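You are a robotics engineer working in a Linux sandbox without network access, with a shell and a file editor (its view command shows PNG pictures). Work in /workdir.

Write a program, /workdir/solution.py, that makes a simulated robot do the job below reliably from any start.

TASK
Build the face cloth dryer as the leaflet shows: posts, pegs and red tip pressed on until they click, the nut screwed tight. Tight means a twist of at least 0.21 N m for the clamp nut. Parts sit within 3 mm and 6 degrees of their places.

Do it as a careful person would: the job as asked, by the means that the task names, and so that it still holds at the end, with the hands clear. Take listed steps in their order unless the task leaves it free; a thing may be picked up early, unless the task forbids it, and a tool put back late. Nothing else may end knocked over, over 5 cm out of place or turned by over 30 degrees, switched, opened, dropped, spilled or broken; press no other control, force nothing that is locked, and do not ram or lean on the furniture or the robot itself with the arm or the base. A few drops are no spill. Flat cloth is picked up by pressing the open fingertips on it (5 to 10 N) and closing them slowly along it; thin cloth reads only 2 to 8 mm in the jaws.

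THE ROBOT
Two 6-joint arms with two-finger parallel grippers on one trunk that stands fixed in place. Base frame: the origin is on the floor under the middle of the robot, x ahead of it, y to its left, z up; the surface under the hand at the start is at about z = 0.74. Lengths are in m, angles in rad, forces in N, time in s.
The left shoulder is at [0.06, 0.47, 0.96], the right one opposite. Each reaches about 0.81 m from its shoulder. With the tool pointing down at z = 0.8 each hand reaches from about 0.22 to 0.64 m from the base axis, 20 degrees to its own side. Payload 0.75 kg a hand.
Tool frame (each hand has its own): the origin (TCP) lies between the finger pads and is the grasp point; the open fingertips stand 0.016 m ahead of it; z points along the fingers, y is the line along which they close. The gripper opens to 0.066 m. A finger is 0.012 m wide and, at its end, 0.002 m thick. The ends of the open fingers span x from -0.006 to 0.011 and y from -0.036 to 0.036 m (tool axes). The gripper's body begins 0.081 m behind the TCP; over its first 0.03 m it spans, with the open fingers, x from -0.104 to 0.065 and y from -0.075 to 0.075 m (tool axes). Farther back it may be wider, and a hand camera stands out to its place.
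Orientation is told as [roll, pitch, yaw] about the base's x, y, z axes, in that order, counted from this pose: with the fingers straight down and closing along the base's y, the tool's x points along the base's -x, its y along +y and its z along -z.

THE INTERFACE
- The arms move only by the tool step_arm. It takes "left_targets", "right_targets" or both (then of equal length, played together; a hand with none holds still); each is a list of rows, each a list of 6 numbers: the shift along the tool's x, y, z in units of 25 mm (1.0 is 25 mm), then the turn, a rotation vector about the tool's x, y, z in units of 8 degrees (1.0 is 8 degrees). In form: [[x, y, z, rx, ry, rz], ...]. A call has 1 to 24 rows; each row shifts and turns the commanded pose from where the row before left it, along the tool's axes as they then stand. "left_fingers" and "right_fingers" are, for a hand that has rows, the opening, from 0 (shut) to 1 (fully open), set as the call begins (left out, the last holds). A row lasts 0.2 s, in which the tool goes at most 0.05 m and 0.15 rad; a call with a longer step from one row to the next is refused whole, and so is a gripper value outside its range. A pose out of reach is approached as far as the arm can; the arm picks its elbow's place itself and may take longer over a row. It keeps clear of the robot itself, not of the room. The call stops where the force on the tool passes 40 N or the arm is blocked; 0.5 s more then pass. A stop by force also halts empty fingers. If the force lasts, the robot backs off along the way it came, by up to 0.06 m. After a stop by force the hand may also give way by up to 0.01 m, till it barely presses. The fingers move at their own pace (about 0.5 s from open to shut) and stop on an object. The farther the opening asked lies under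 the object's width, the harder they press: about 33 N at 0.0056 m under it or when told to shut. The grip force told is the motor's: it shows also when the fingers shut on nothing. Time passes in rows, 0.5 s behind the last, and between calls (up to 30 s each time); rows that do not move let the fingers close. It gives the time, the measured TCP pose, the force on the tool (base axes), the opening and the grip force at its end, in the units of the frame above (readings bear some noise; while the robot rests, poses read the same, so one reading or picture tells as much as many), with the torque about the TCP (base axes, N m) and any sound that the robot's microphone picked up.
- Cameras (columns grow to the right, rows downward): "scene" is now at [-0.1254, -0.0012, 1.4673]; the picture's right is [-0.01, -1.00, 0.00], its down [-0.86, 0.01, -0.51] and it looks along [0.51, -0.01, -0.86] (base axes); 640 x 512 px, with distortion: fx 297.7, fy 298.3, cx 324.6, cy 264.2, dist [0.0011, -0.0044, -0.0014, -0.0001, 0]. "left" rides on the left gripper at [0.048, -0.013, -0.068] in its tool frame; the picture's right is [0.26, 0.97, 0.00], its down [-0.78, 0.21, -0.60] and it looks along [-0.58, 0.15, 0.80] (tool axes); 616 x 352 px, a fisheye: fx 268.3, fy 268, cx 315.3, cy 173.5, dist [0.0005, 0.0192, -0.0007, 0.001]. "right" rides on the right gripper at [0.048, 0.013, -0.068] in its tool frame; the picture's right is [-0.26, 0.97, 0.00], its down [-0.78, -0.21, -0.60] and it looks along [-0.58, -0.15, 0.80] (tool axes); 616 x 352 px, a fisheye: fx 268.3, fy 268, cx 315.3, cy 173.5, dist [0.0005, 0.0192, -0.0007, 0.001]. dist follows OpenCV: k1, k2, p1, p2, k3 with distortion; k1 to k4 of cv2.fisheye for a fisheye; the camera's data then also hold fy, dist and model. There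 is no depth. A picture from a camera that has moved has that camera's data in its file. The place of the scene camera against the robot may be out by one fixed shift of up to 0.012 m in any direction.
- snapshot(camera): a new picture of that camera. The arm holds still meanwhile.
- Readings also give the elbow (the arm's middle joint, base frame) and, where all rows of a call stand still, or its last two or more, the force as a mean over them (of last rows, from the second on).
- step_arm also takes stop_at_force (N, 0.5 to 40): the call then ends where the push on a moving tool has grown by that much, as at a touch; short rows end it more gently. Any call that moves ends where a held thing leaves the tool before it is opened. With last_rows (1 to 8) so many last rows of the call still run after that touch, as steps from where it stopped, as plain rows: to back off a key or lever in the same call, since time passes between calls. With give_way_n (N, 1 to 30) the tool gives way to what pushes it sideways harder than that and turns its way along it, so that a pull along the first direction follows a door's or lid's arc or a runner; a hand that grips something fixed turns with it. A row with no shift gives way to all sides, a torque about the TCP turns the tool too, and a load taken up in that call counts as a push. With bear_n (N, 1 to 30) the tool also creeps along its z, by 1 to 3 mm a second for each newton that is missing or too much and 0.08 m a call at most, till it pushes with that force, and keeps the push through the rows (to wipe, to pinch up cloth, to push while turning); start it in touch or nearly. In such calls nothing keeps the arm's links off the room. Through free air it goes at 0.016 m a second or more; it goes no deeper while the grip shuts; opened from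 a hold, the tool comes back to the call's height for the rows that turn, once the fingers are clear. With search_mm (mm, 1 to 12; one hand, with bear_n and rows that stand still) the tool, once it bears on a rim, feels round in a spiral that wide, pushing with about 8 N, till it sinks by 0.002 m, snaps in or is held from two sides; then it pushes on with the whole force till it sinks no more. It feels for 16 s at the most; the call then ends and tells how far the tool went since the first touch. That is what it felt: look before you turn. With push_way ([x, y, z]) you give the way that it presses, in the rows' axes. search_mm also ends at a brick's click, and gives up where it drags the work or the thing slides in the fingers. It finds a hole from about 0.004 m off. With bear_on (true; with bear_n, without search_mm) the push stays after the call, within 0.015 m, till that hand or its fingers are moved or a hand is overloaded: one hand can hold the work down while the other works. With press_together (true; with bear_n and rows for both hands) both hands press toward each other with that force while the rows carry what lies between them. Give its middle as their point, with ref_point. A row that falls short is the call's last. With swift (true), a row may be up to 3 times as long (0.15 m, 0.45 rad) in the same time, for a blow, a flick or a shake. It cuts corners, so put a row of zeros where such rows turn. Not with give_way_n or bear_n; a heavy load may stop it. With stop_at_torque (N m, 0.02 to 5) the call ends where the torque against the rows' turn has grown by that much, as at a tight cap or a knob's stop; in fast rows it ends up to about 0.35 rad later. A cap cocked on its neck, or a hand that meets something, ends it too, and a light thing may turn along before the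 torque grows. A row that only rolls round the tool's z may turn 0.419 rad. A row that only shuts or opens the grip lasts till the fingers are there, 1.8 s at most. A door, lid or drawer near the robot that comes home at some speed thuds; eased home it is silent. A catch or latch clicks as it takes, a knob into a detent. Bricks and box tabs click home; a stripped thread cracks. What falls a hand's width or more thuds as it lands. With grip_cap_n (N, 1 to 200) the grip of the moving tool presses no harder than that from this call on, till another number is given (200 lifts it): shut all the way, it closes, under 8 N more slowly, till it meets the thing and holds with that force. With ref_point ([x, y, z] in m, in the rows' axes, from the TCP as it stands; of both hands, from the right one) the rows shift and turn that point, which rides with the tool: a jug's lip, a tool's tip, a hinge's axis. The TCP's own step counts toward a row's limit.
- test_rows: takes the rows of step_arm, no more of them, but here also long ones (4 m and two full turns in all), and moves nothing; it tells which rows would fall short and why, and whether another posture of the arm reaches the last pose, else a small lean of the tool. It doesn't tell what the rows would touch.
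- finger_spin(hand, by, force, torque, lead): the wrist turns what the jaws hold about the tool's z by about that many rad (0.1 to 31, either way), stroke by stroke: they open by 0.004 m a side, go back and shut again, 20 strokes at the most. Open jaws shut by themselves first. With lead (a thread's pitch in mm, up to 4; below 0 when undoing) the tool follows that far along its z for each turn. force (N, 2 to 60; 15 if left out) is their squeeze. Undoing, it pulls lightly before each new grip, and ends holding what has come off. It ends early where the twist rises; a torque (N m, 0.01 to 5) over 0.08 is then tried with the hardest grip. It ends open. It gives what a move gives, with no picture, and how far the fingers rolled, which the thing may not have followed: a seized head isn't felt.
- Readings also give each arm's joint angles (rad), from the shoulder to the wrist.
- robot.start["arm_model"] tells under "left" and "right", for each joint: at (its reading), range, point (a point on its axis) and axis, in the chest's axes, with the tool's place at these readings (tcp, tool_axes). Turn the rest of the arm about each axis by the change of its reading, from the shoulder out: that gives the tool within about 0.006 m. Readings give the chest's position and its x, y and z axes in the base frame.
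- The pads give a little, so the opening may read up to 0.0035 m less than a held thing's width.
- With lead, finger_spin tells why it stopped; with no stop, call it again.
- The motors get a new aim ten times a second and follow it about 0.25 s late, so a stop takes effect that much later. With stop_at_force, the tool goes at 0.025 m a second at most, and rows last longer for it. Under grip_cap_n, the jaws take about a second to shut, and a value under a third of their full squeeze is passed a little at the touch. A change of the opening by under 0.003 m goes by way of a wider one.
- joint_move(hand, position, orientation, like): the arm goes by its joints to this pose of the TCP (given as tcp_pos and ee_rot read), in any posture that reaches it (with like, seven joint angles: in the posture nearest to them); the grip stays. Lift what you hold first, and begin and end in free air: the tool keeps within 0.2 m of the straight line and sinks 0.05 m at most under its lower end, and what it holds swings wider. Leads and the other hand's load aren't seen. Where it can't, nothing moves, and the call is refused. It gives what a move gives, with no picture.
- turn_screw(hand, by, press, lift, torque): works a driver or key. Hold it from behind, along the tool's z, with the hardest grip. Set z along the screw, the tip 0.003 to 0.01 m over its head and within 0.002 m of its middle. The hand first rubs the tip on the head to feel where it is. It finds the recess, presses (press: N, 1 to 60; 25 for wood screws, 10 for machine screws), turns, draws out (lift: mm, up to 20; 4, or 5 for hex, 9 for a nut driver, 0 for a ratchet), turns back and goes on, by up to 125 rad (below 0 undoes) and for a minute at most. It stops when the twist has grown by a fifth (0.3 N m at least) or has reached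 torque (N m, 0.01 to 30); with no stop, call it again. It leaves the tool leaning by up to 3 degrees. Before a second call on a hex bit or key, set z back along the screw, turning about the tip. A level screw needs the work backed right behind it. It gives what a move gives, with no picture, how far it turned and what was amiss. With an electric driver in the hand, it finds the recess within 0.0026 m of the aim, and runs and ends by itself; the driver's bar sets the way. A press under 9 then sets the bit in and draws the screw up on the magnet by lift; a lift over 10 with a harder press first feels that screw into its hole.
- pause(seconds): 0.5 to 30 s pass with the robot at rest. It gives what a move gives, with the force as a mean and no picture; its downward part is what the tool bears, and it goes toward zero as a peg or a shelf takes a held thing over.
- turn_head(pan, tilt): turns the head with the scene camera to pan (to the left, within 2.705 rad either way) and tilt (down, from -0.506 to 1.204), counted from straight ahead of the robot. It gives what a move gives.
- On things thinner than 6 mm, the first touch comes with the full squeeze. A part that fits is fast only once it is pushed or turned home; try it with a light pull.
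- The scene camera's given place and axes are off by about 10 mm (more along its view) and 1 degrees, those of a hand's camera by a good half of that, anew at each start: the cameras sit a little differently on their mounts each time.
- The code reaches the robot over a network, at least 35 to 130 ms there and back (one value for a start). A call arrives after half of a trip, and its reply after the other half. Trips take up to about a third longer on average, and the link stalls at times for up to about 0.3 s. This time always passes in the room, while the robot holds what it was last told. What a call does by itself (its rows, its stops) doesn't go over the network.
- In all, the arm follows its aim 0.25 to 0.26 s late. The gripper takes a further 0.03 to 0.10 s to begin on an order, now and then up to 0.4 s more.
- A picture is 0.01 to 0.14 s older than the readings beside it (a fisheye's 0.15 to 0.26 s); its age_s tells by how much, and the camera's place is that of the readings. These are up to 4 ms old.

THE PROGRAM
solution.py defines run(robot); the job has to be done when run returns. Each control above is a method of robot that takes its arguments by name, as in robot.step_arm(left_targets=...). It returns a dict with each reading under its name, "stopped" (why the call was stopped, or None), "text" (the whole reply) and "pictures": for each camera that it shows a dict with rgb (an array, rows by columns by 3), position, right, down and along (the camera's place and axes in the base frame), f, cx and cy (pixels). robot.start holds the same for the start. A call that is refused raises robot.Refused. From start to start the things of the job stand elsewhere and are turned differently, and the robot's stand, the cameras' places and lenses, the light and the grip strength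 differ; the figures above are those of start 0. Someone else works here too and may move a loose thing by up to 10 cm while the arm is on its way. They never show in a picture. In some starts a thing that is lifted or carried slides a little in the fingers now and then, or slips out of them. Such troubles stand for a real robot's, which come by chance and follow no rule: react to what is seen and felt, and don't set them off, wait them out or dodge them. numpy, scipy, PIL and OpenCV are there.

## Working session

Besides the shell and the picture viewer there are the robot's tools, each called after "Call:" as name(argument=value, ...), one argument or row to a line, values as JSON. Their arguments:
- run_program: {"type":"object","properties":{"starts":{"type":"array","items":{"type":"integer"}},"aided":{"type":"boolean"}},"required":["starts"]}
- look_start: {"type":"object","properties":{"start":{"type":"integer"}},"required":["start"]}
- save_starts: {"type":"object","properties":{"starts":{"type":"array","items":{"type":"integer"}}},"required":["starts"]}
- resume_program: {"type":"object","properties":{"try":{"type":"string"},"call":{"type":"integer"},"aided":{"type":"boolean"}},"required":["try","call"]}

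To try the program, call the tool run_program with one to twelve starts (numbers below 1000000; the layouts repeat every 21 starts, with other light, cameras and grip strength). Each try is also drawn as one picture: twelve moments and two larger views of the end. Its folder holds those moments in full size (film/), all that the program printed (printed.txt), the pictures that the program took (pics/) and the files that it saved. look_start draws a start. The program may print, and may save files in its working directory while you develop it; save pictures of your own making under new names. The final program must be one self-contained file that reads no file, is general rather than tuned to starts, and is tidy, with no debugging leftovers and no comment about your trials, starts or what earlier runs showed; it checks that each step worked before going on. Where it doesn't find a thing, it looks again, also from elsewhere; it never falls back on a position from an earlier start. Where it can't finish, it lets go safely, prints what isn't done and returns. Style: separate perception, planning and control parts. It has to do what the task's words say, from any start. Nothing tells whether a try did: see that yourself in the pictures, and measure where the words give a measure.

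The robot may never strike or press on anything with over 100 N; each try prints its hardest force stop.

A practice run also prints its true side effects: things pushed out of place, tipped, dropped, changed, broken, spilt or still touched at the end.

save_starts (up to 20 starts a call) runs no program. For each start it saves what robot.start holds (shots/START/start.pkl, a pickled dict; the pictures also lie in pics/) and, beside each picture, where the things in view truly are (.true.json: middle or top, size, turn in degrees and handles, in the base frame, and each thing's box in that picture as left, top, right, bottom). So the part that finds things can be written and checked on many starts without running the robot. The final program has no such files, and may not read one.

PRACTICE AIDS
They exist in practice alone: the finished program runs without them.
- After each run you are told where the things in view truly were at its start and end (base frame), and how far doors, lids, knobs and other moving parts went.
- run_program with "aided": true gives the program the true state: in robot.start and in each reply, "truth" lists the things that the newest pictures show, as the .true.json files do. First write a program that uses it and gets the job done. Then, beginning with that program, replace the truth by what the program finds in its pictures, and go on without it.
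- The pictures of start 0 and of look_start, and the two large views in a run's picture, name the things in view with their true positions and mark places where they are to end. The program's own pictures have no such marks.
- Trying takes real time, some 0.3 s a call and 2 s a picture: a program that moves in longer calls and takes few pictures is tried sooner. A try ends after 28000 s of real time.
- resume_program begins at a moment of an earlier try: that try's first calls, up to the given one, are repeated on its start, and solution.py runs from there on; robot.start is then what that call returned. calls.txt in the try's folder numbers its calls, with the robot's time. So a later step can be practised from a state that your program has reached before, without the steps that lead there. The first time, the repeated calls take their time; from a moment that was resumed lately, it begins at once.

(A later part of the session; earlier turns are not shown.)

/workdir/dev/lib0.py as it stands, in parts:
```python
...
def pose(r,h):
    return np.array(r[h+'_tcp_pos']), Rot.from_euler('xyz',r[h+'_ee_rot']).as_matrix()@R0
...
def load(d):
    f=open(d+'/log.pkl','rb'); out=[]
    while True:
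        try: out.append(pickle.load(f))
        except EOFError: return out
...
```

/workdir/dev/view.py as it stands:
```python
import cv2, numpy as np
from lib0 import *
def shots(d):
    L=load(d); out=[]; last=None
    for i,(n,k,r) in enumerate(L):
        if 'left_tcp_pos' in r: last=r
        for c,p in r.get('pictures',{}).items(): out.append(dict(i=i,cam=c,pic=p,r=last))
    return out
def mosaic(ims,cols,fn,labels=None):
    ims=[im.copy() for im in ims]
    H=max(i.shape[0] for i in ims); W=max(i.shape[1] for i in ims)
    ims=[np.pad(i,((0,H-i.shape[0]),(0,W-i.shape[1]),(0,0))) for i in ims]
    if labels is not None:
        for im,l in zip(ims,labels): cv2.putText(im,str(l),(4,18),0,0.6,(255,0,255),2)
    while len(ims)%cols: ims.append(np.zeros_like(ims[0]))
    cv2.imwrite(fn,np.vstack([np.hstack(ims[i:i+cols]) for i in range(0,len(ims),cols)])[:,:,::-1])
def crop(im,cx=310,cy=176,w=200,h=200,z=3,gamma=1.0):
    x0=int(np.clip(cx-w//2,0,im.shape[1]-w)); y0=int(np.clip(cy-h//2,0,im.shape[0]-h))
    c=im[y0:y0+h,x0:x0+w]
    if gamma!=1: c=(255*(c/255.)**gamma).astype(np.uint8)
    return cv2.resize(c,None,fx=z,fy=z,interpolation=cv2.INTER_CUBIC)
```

Call:
run_program(
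  starts=[0,1,2,3],
)

```text
start 0: the program ran to its end; ended at 50 s after 45 calls; force stops 0; side effects: none; picture: runs/007_start0/film.png
truly, at the start (base frame, m): dryer foot middle [0.587, -0.046, 0.758], turned -85.0 degrees; drip dish middle [0.577, 0.288, 0.757], turned 2.0 degrees; arm hub middle [0.663, 0.113, 0.766], turned 81.0 degrees; dryer arm middle [0.403, -0.279, 0.753], turned -86.0 degrees; dryer arm middle [0.343, -0.253, 0.745], turned 91.0 degrees; dryer arm middle [0.451, -0.291, 0.753], turned 148.0 degrees; dryer arm middle [0.319, -0.477, 0.742], turned -56.0 degrees; dryer arm middle [0.621, -0.257, 0.753], turned -68.0 degrees; dryer arm middle [0.404, -0.095, 0.745], turned -131.0 degrees; hub cover middle [0.467, 0.147, 0.756], turned 58.0 degrees; short post middle [0.468, 0.335, 0.814], turned -90.0 degrees; post coupler middle [0.416, 0.026, 0.759], turned -106.0 degrees; threaded post middle [0.468, 0.275, 0.829], turned -90.0 degrees; hanging peg middle [0.628, -0.379, 0.755], turned 73.0 degrees; hanging peg middle [0.558, -0.197, 0.747], turned 14.0 degrees; hanging peg middle [0.625, -0.2, 0.747], turned 67.0 degrees
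truly, at the end (base frame, m): dryer foot middle [0.587, -0.046, 0.758], turned -85.0 degrees; drip dish middle [0.577, 0.288, 0.757], turned 2.0 degrees; arm hub middle [0.663, 0.113, 0.766], turned 81.0 degrees; dryer arm middle [0.403, -0.279, 0.753], turned -86.0 degrees; dryer arm middle [0.343, -0.253, 0.745], turned 91.0 degrees; dryer arm middle [0.451, -0.291, 0.753], turned 148.0 degrees; dryer arm middle [0.319, -0.477, 0.742], turned -56.0 degrees; dryer arm middle [0.621, -0.257, 0.753], turned -68.0 degrees; dryer arm middle [0.404, -0.095, 0.745], turned -131.0 degrees; hub cover middle [0.467, 0.147, 0.756], turned 58.0 degrees; short post middle [0.468, 0.335, 0.814], turned -90.0 degrees; post coupler middle [0.416, 0.026, 0.759], turned -106.0 degrees; threaded post middle [0.468, 0.275, 0.829], turned -90.0 degrees; hanging peg middle [0.628, -0.379, 0.755], turned 73.0 degrees; hanging peg middle [0.558, -0.197, 0.747], turned 14.0 degrees; hanging peg middle [0.625, -0.2, 0.747], turned 67.0 degrees
real 1797910169.9041107 1797910228.6736474

start 1: the program ran to its end; ended at 48 s after 45 calls; force stops 0; side effects: none; picture: runs/007_start1/film.png
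truly, at the start (base frame, m): dryer foot middle [0.544, 0.009, 0.758], turned 3.0 degrees; drip dish middle [0.59, 0.368, 0.757], turned 177.0 degrees; arm hub middle [0.351, 0.292, 0.766], turned -178.0 degrees; dryer arm middle [0.413, -0.464, 0.748], turned 2.0 degrees; dryer arm middle [0.476, -0.164, 0.745], turned -173.0 degrees; dryer arm middle [0.646, -0.257, 0.745], turned -85.0 degrees; dryer arm middle [0.536, -0.345, 0.753], turned 138.0 degrees; dryer arm middle [0.683, 0.106, 0.745], turned -80.0 degrees; dryer arm middle [0.569, -0.253, 0.753], turned 16.0 degrees; hub cover middle [0.385, 0.159, 0.756], turned -133.0 degrees; short post middle [0.418, 0.385, 0.814], turned -90.0 degrees; post coupler middle [0.327, -0.064, 0.759], turned 98.0 degrees; threaded post middle [0.418, 0.325, 0.829], turned -90.0 degrees; hanging peg middle [0.504, -0.207, 0.78], turned -60.0 degrees; hanging peg middle [0.359, -0.245, 0.755], turned 133.0 degrees; hanging peg middle [0.603, -0.45, 0.754], turned 25.0 degrees
truly, at the end (base frame, m): dryer foot middle [0.544, 0.009, 0.758], turned 3.0 degrees; drip dish middle [0.59, 0.368, 0.757], turned 177.0 degrees; arm hub middle [0.351, 0.292, 0.766], turned -178.0 degrees; dryer arm middle [0.413, -0.464, 0.748], turned 2.0 degrees; dryer arm middle [0.476, -0.164, 0.745], turned -173.0 degrees; dryer arm middle [0.646, -0.257, 0.745], turned -85.0 degrees; dryer arm middle [0.536, -0.345, 0.753], turned 138.0 degrees; dryer arm middle [0.683, 0.106, 0.745], turned -80.0 degrees; dryer arm middle [0.569, -0.253, 0.753], turned 16.0 degrees; hub cover middle [0.385, 0.159, 0.756], turned -133.0 degrees; short post middle [0.418, 0.385, 0.814], turned -90.0 degrees; post coupler middle [0.327, -0.064, 0.759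], turned 98.0 degrees; threaded post middle [0.418, 0.325, 0.829], turned -90.0 degrees; hanging peg middle [0.504, -0.207, 0.78], turned -60.0 degrees; hanging peg middle [0.359, -0.245, 0.755], turned 133.0 degrees; hanging peg middle [0.603, -0.45, 0.754], turned 25.0 degrees
real 1797910170.9277105 1797910225.0016186

start 2: the program ran to its end; ended at 48 s after 45 calls; force stops 0; side effects: none; picture: runs/007_start2/film.png
truly, at the start (base frame, m): dryer foot middle [0.493, -0.015, 0.758], turned -90.0 degrees; drip dish middle [0.627, 0.374, 0.757], turned 7.0 degrees; arm hub middle [0.662, 0.069, 0.758], turned 69.0 degrees; dryer arm middle [0.367, -0.32, 0.753], turned -80.0 degrees; dryer arm middle [0.349, -0.036, 0.745], turned -66.0 degrees; dryer arm middle [0.532, -0.345, 0.753], turned 151.0 degrees; dryer arm middle [0.462, -0.198, 0.753], turned -55.0 degrees; dryer arm middle [0.333, -0.158, 0.745], turned -178.0 degrees; dryer arm middle [0.279, -0.27, 0.745], turned -78.0 degrees; hub cover middle [0.603, 0.19, 0.756], turned 176.0 degrees; short post middle [0.418, 0.385, 0.814], turned -90.0 degrees; post coupler middle [0.281, 0.248, 0.759], turned 131.0 degrees; threaded post middle [0.418, 0.325, 0.829], turned -90.0 degrees; hanging peg middle [0.499, -0.423, 0.755], turned 74.0 degrees; hanging peg middle [0.471, -0.15, 0.747], turned 29.0 degrees; hanging peg middle [0.617, -0.276, 0.755], turned -131.0 degrees
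truly, at the end (base frame, m): dryer foot middle [0.493, -0.015, 0.758], turned -90.0 degrees; drip dish middle [0.627, 0.374, 0.757], turned 7.0 degrees; arm hub middle [0.662, 0.069, 0.758], turned 69.0 degrees; dryer arm middle [0.367, -0.32, 0.753], turned -80.0 degrees; dryer arm middle [0.349, -0.036, 0.745], turned -66.0 degrees; dryer arm middle [0.532, -0.345, 0.753], turned 151.0 degrees; dryer arm middle [0.462, -0.198, 0.753], turned -55.0 degrees; dryer arm middle [0.333, -0.158, 0.745], turned -178.0 degrees; dryer arm middle [0.279, -0.27, 0.745], turned -78.0 degrees; hub cover middle [0.603, 0.19, 0.756], turned 176.0 degrees; short post middle [0.418, 0.385, 0.814], turned -90.0 degrees; post coupler middle [0.281, 0.248, 0.759], turned 131.0 degrees; threaded post middle [0.418, 0.325, 0.829], turned -90.0 degrees; hanging peg middle [0.499, -0.423, 0.755], turned 74.0 degrees; hanging peg middle [0.471, -0.15, 0.747], turned 29.0 degrees; hanging peg middle [0.617, -0.276, 0.755], turned -131.0 degrees
real 1797910173.5422084 1797910230.7104077

start 3: the program ran to its end; ended at 47 s after 45 calls; force stops 0; side effects: none; picture: runs/007_start3/film.png
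truly, at the start (base frame, m): dryer foot middle [0.512, -0.068, 0.758], turned -89.0 degrees; drip dish middle [0.542, 0.365, 0.757], turned 140.0 degrees; arm hub middle [0.64, 0.087, 0.763], turned -152.0 degrees; dryer arm middle [0.298, -0.425, 0.751], turned -128.0 degrees; dryer arm middle [0.444, -0.306, 0.753], turned -119.0 degrees; dryer arm middle [0.347, -0.115, 0.745], turned -125.0 degrees; dryer arm middle [0.643, -0.395, 0.748], turned -81.0 degrees; dryer arm middle [0.599, -0.254, 0.766], turned -156.0 degrees; dryer arm middle [0.336, -0.207, 0.75], turned 50.0 degrees; hub cover middle [0.41, 0.08, 0.753], turned -5.0 degrees; short post middle [0.418, 0.335, 0.814], turned -90.0 degrees; post coupler middle [0.287, 0.088, 0.759], turned -39.0 degrees; threaded post middle [0.418, 0.275, 0.829], turned -90.0 degrees; hanging peg middle [0.355, -0.474, 0.755], turned -125.0 degrees; hanging peg middle [0.271, -0.369, 0.747], turned -51.0 degrees; hanging peg middle [0.548, -0.473, 0.755], turned -40.0 degrees
truly, at the end (base frame, m): dryer foot middle [0.512, -0.068, 0.758], turned -89.0 degrees; drip dish middle [0.542, 0.365, 0.757], turned 140.0 degrees; arm hub middle [0.64, 0.087, 0.763], turned -152.0 degrees; dryer arm middle [0.298, -0.425, 0.751], turned -128.0 degrees; dryer arm middle [0.444, -0.306, 0.753], turned -119.0 degrees; dryer arm middle [0.347, -0.115, 0.745], turned -125.0 degrees; dryer arm middle [0.643, -0.395, 0.748], turned -81.0 degrees; dryer arm middle [0.599, -0.254, 0.766], turned -156.0 degrees; dryer arm middle [0.336, -0.207, 0.75], turned 50.0 degrees; hub cover middle [0.41, 0.08, 0.753], turned -5.0 degrees; short post middle [0.418, 0.335, 0.814], turned -90.0 degrees; post coupler middle [0.287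, 0.088, 0.759], turned -39.0 degrees; threaded post middle [0.418, 0.275, 0.829], turned -90.0 degrees; hanging peg middle [0.355, -0.474, 0.755], turned -125.0 degrees; hanging peg middle [0.271, -0.369, 0.747], turned -51.0 degrees; hanging peg middle [0.548, -0.473, 0.755], turned -40.0 degrees
real 1797910169.9011674 1797910224.3869479
```

```bash
cd /workdir/dev; python3 -c "
from view import *
S=shots('../runs/007_start0')[4:]
mosaic([crop(s['pic']['rgb'],w=616,h=352,z=1.5,gamma=0.55) for s in [S[4],S[5],S[6],S[7],S[0],S[3]]],2,'../v/a.png',[s['r'][s['cam']+'_opening'] for s in [S[4],S[5],S[6],S[7],S[0],S[3]]])
for st in range(4):
  S=shots('../runs/007_start%d'%st)[4:]
  for s in S[0],S[4]:
    p,R=pose(s['r'],s['cam']); P=s['pic']
    print(s['cam'],R.T@(P['position']-p),R.T@P['right'],R.T@P['along'],P['f'],P['fy'],P['cx'],P['cy'],P['dist'])
"
```

```text
left [ 0.0463 -0.0131 -0.0677] [0.2583 0.9661 0.0001] [-0.5775  0.1543  0.8017] 268.3 268.0 315.3 173.5 [ 0.0005  0.0192 -0.0007  0.001 ]
right [ 0.0485  0.0119 -0.0686] [-0.2541  0.9672 -0.0006] [-0.5764 -0.1509  0.8032] 268.3 268.0 315.3 173.5 [ 0.0005  0.0192 -0.0007  0.001 ]
left [ 0.047  -0.0119 -0.0682] [0.2542 0.9672 0.0012] [-0.5766  0.1507  0.8031] 268.3 268.0 315.3 173.5 [ 0.0005  0.0192 -0.0007  0.001 ]
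right [ 0.0475  0.0112 -0.0674] [-0.2577  0.9663  0.0006] [-0.5769 -0.1543  0.8022] 268.3 268.0 315.3 173.5 [ 0.0005  0.0192 -0.0007  0.001 ]
left [ 0.0471 -0.0117 -0.0686] [0.2558 0.9667 0.001 ] [-0.5765  0.1517  0.8029] 268.3 268.0 315.3 173.5 [ 0.0005  0.0192 -0.0007  0.001 ]
right [ 0.047   0.0112 -0.0669] [-0.2564  0.9666  0.0014] [-0.5749 -0.1537  0.8036] 268.3 268.0 315.3 173.5 [ 0.0005  0.0192 -0.0007  0.001 ]
left [ 0.0468 -0.0137 -0.0684] [ 0.2542  0.9672 -0.0003] [-0.5768  0.1519  0.8027] 268.3 268.0 315.3 173.5 [ 0.0005  0.0192 -0.0007  0.001 ]
right [ 0.0487  0.0134 -0.0682] [-0.2577  0.9662 -0.0002] [-0.5769 -0.1537  0.8023] 268.3 268.0 315.3 173.5 [ 0.0005  0.0192 -0.0007  0.001 ]
```

View /workdir/v/a.png

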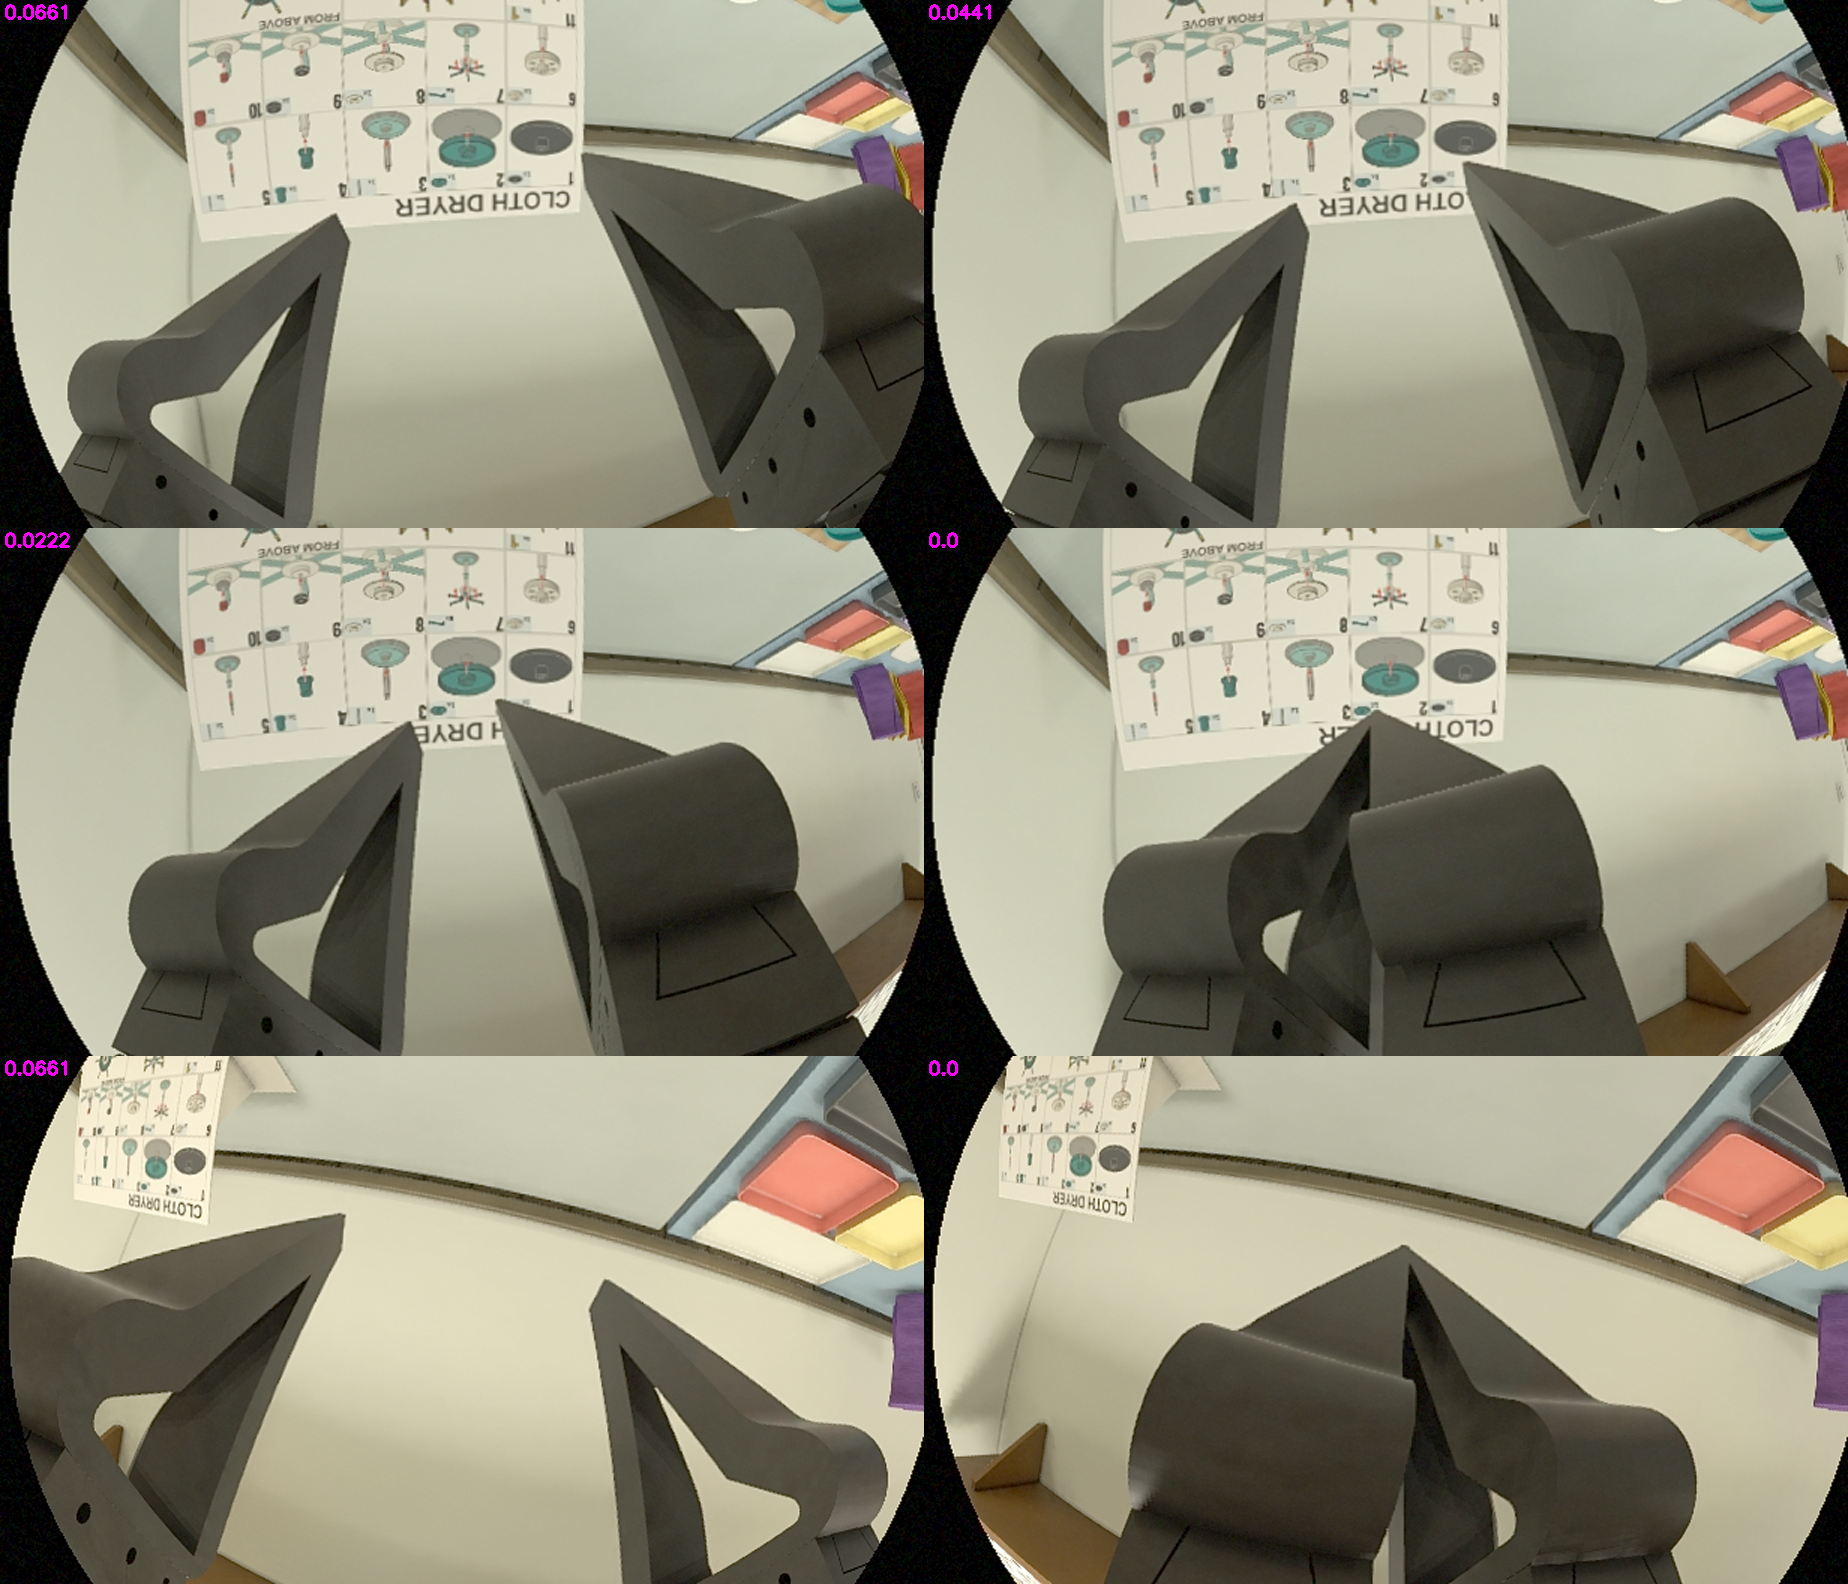

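```bash
cd /workdir/dev; python3 -c "
from view import *
ims=[]
for h in ('right','left'):
  st=[]
  for s in range(20):
    d=pickle.load(open(f'../shots/{s}/start.pkl','rb')); P=d['pictures'][h]; p,R=pose(d,h)
    if h=='right': print(s,(R.T@(P['position']-p))*1000,R.T@P['right'],R.T@P['along'],P['f'],P['cx'],P['cy'],d[h+'_opening'], P['rgb'][20:60,280:340].mean((0,1)).round())
    g=cv2.cvtColor(P['rgb'],cv2.COLOR_RGB2GRAY).astype(np.float32)
    st.append(np.clip((g-25)/40,0,1))
  ims.append(np.repeat((np.mean(st,0)*255).astype(np.uint8)[:,:,None],3,2))
mosaic([cv2.resize(i,None,fx=1.5,fy=1.5) for i in ims],2,'../v/a.png')
"
```

```text
0 [ 48.7882  11.9456 -67.4257] [-0.256   0.9667  0.0012] [-0.576  -0.1535  0.8029] 268.3 315.3 173.5 0.0661 [68. 75. 59.]
1 [ 47.1485  11.621  -67.7227] [-0.2583  0.9661  0.0006] [-0.5758 -0.1544  0.8029] 268.3 315.3 173.5 0.0658 [92. 96. 75.]
2 [ 46.0777  11.9265 -67.762 ] [-0.2559  0.9667  0.0013] [-0.5758 -0.1536  0.8031] 268.3 315.3 173.5 0.066 [68. 55. 31.]
3 [ 48.7399  13.4645 -67.7021] [-0.2563  0.9666 -0.0007] [-0.5767 -0.1523  0.8026] 268.3 315.3 173.5 0.0663 [ 93. 105.  92.]
4 [ 45.9539  11.1518 -65.4276] [-0.2557  0.9667 -0.0028] [-0.5776 -0.1506  0.8022] 268.3 315.3 173.5 0.0661 [88. 90. 70.]
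5 [ 48.0018  11.7153 -67.6183] [-0.2571  0.9664  0.    ] [-0.5762 -0.1534  0.8028] 268.3 315.3 173.5 0.066 [118.  93.  55.]
6 [ 46.4116  12.1834 -67.6165] [-0.2568  0.9664  0.0017] [-0.5756 -0.1544  0.8029] 268.3 315.3 173.5 0.0659 [75. 83. 66.]
7 [ 48.427   11.889  -67.7012] [-0.2545  0.9671 -0.0034] [-0.5781 -0.1493  0.8022] 268.3 315.3 173.5 0.066 [62. 53. 31.]
8 [ 48.2256  11.849  -67.4555] [-0.257   0.9664 -0.0009] [-0.5768 -0.1527  0.8024] 268.3 315.3 173.5 0.0659 [93. 94. 75.]
9 [ 46.7729  13.1295 -67.6645] [-0.2567  0.9666 -0.0001] [-0.5752 -0.1528  0.8036] 268.3 315.3 173.5 0.066 [87. 93. 75.]
10 [ 47.568   14.2653 -67.5801] [-0.2552  0.9668 -0.0004] [-0.577  -0.152   0.8025] 268.3 315.3 173.5 0.0662 [74. 88. 77.]
11 [ 48.9368  12.5349 -67.5693] [-0.2546  0.967  -0.    ] [-0.5768 -0.1519  0.8027] 268.3 315.3 173.5 0.0659 [65. 69. 57.]
12 [ 48.4353  12.1715 -67.2441] [-0.2556  0.9668  0.0007] [-0.5758 -0.1528  0.8033] 268.3 315.3 173.5 0.0661 [55. 55. 42.]
13 [ 48.4556  11.6514 -67.2363] [-0.2581  0.9662 -0.001 ] [-0.577  -0.1533  0.8023] 268.3 315.3 173.5 0.0659 [74. 79. 63.]
14 [ 46.8643  11.2778 -67.4467] [-0.2565  0.9665  0.0009] [-0.5752 -0.1534  0.8035] 268.3 315.3 173.5 0.0658 [81. 68. 33.]
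15 [ 45.9509  12.1922 -67.5405] [-0.2571  0.9665 -0.0018] [-0.5768 -0.1518  0.8026] 268.3 315.3 173.5 0.066 [85. 76. 49.]
16 [ 48.7653  13.0715 -67.3859] [-0.2558  0.9667 -0.0002] [-0.5771 -0.1525  0.8023] 268.3 315.3 173.5 0.0661 [73. 53. 29.]
17 [ 46.0019  12.0284 -67.6798] [-0.2574  0.9663 -0.0009] [-0.5764 -0.1528  0.8028] 268.3 315.3 173.5 0.066 [77. 73. 55.]
18 [ 47.8481  11.3215 -67.3833] [-0.2552  0.9668  0.0008] [-0.5769 -0.1529  0.8024] 268.3 315.3 173.5 0.0661 [73. 77. 63.]
19 [ 46.9098  11.4907 -67.3407] [-0.257   0.9664  0.0005] [-0.577  -0.1538  0.8021] 268.3 315.3 173.5 0.0659 [56. 55. 45.]
```

View /workdir/v/a.png

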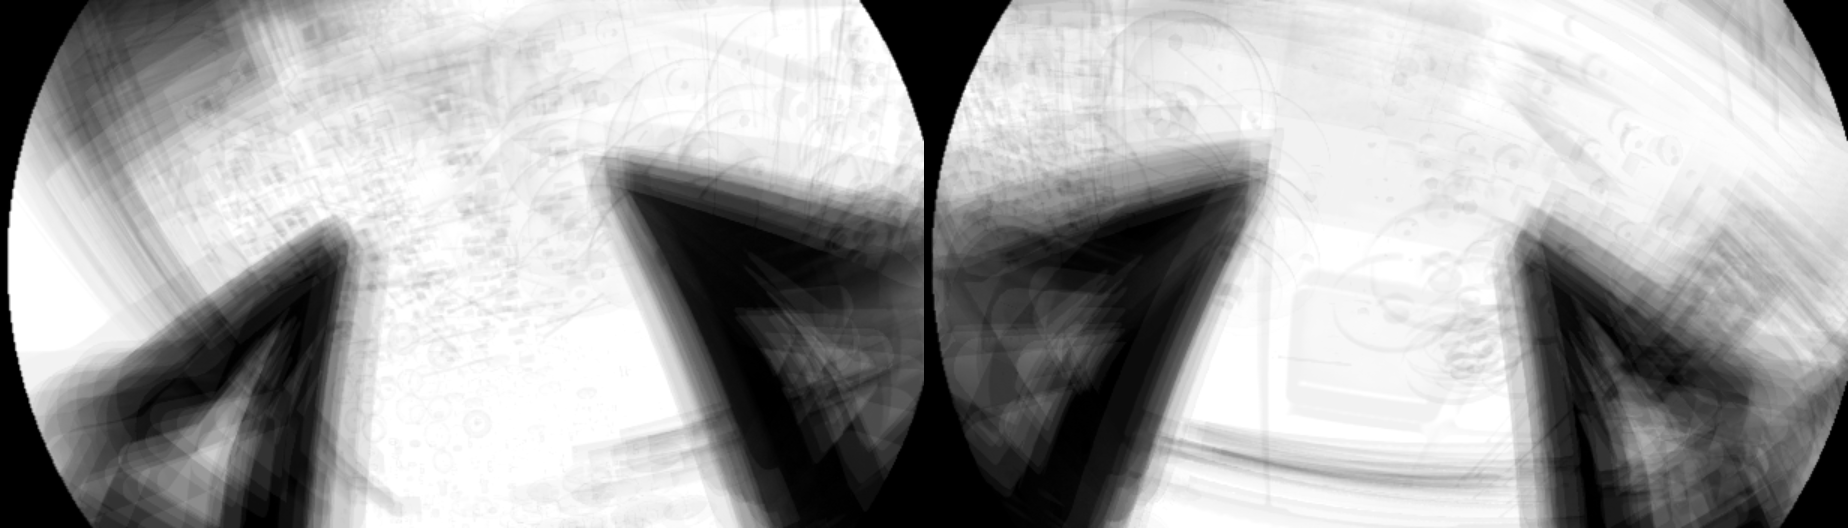

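```bash
cd /workdir/dev; python3 -c "
from view import *
from scipy.optimize import least_squares
S=shots('../runs/005_start0')
def z(i,x,y): return cv2.resize(S[i]['pic']['rgb'][y:y+50,x:x+70],None,fx=9,fy=9,interpolation=cv2.INTER_NEAREST)
mosaic([z(27,280,62),z(33,275,155),z(22,265,140)],3,'../v/a.png')
im=S[27]['pic']['rgb']; print(im[150,283:308].T)
im=S[33]['pic']['rgb']; print(im[112:138,255].T)
P=S[27]['pic']
def ray(u,v):
    x=(u-P['cx'])/P['f']; y=(v-P['cy'])/P['fy']; td=np.hypot(x,y); t=td; k=P['dist']
    for i in range(10): t=td/(1+k[0]*t**2+k[1]*t**4+k[2]*t**6+k[3]*t**8)
    return np.array([x/td*np.sin(t),y/td*np.sin(t),np.cos(t)])
r=np.array([-0.2562,0.9666,0]); a=np.array([-0.5764,-0.1528,0.8027]); Rc=np.c_[r,np.cross(a,r),a]
obs={'tip':[(-33,335,213),(-22,372,203),(-11,410,194),(33,583,153),(22,540,162),(11,496,172)],
'corner':[(-33,350,241),(-22,385,231),(-11,422,222),(33,586,184),(22,543,192)],
'apex':[(-33,320,274),(-22,359,263),(-11,401,255),(33,612,208),(22,564,218)],
'notch':[(-33,218,389),(-22,264,386),(-11,326,382),(33,722,309),(22,648,328)],
'holebot':[(-33,287,516),(-22,332,521),(-11,381,521),(33,721,474),(22,658,490)],
'dot1':[(-33,161,482),(-22,207,490),(-11,266,497),(33,810,417),(22,716,450)],
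'junc':[(-33,205,333),(-22,251,325),(33,728,231),(22,634,249),(11,548,263)]}
def res(x):
    c=np.array([47.6,x[0],-67.5]); Q=Rot.from_rotvec(x[1:4]).as_matrix()@Rc; o=[x[1:4]*20]
    for i,(k,v) in enumerate(obs.items()):
        X=x[4+3*i:7+3*i]
        for y,u,w in v:
            d=np.array([X[0],y+np.sign(y)*X[1],X[2]])-c; o.append((d/np.linalg.norm(d)-Q@ray(u/1.5-.17,w/1.5-.17))*268)
    return np.concatenate(o)
s=least_squares(res,np.r_[12,0,0,0,np.zeros(21)]); print(s.x[:4],np.std(s.fun))
for i,k in enumerate(obs): print(k,s.x[4+3*i:7+3*i].round(1))
"
```

```text
[[110 107 104  76  50  49  82  91  92  90  88  85  82  81  84  88  91  93  96 100  85  36  49  81 102]
 [115 114 115  99  89  97 128 134 133 132 131 129 126 126 129 132 135 138 141 147 136  86  87 102 112]
 [ 98  97  99  85  76  84 114 119 118 117 116 113 111 112 114 117 119 122 125 130 121  73  74  87  96]]
[[138 135 133 132 129 128 130 151 190 230 230 231 229 229 229 232 234 203 138 143 208 229 226 225 226 227]
 [143 140 137 136 134 132 129 141 167 199 196 196 194 195 196 198 200 170 107 111 176 196 193 192 193 194]
 [121 119 116 115 113 110  95  80  73  82  70  69  67  69  70  74  79  56   1   5  63  79  74  74  76  77]]
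[15.8707  0.0023  0.     -0.0003] 1.0511269896680948
tip [ 7.9 -0.3 21.6]
corner [-0.3 -0.9 20.8]
apex [2.2 1.2 3.6]
notch [  9.    5.7 -35.3]
holebot [-18.2   6.7 -47.3]
dot1 [ 11.2   7.2 -54.1]
junc [ 17.1   6.4 -29.5]
```

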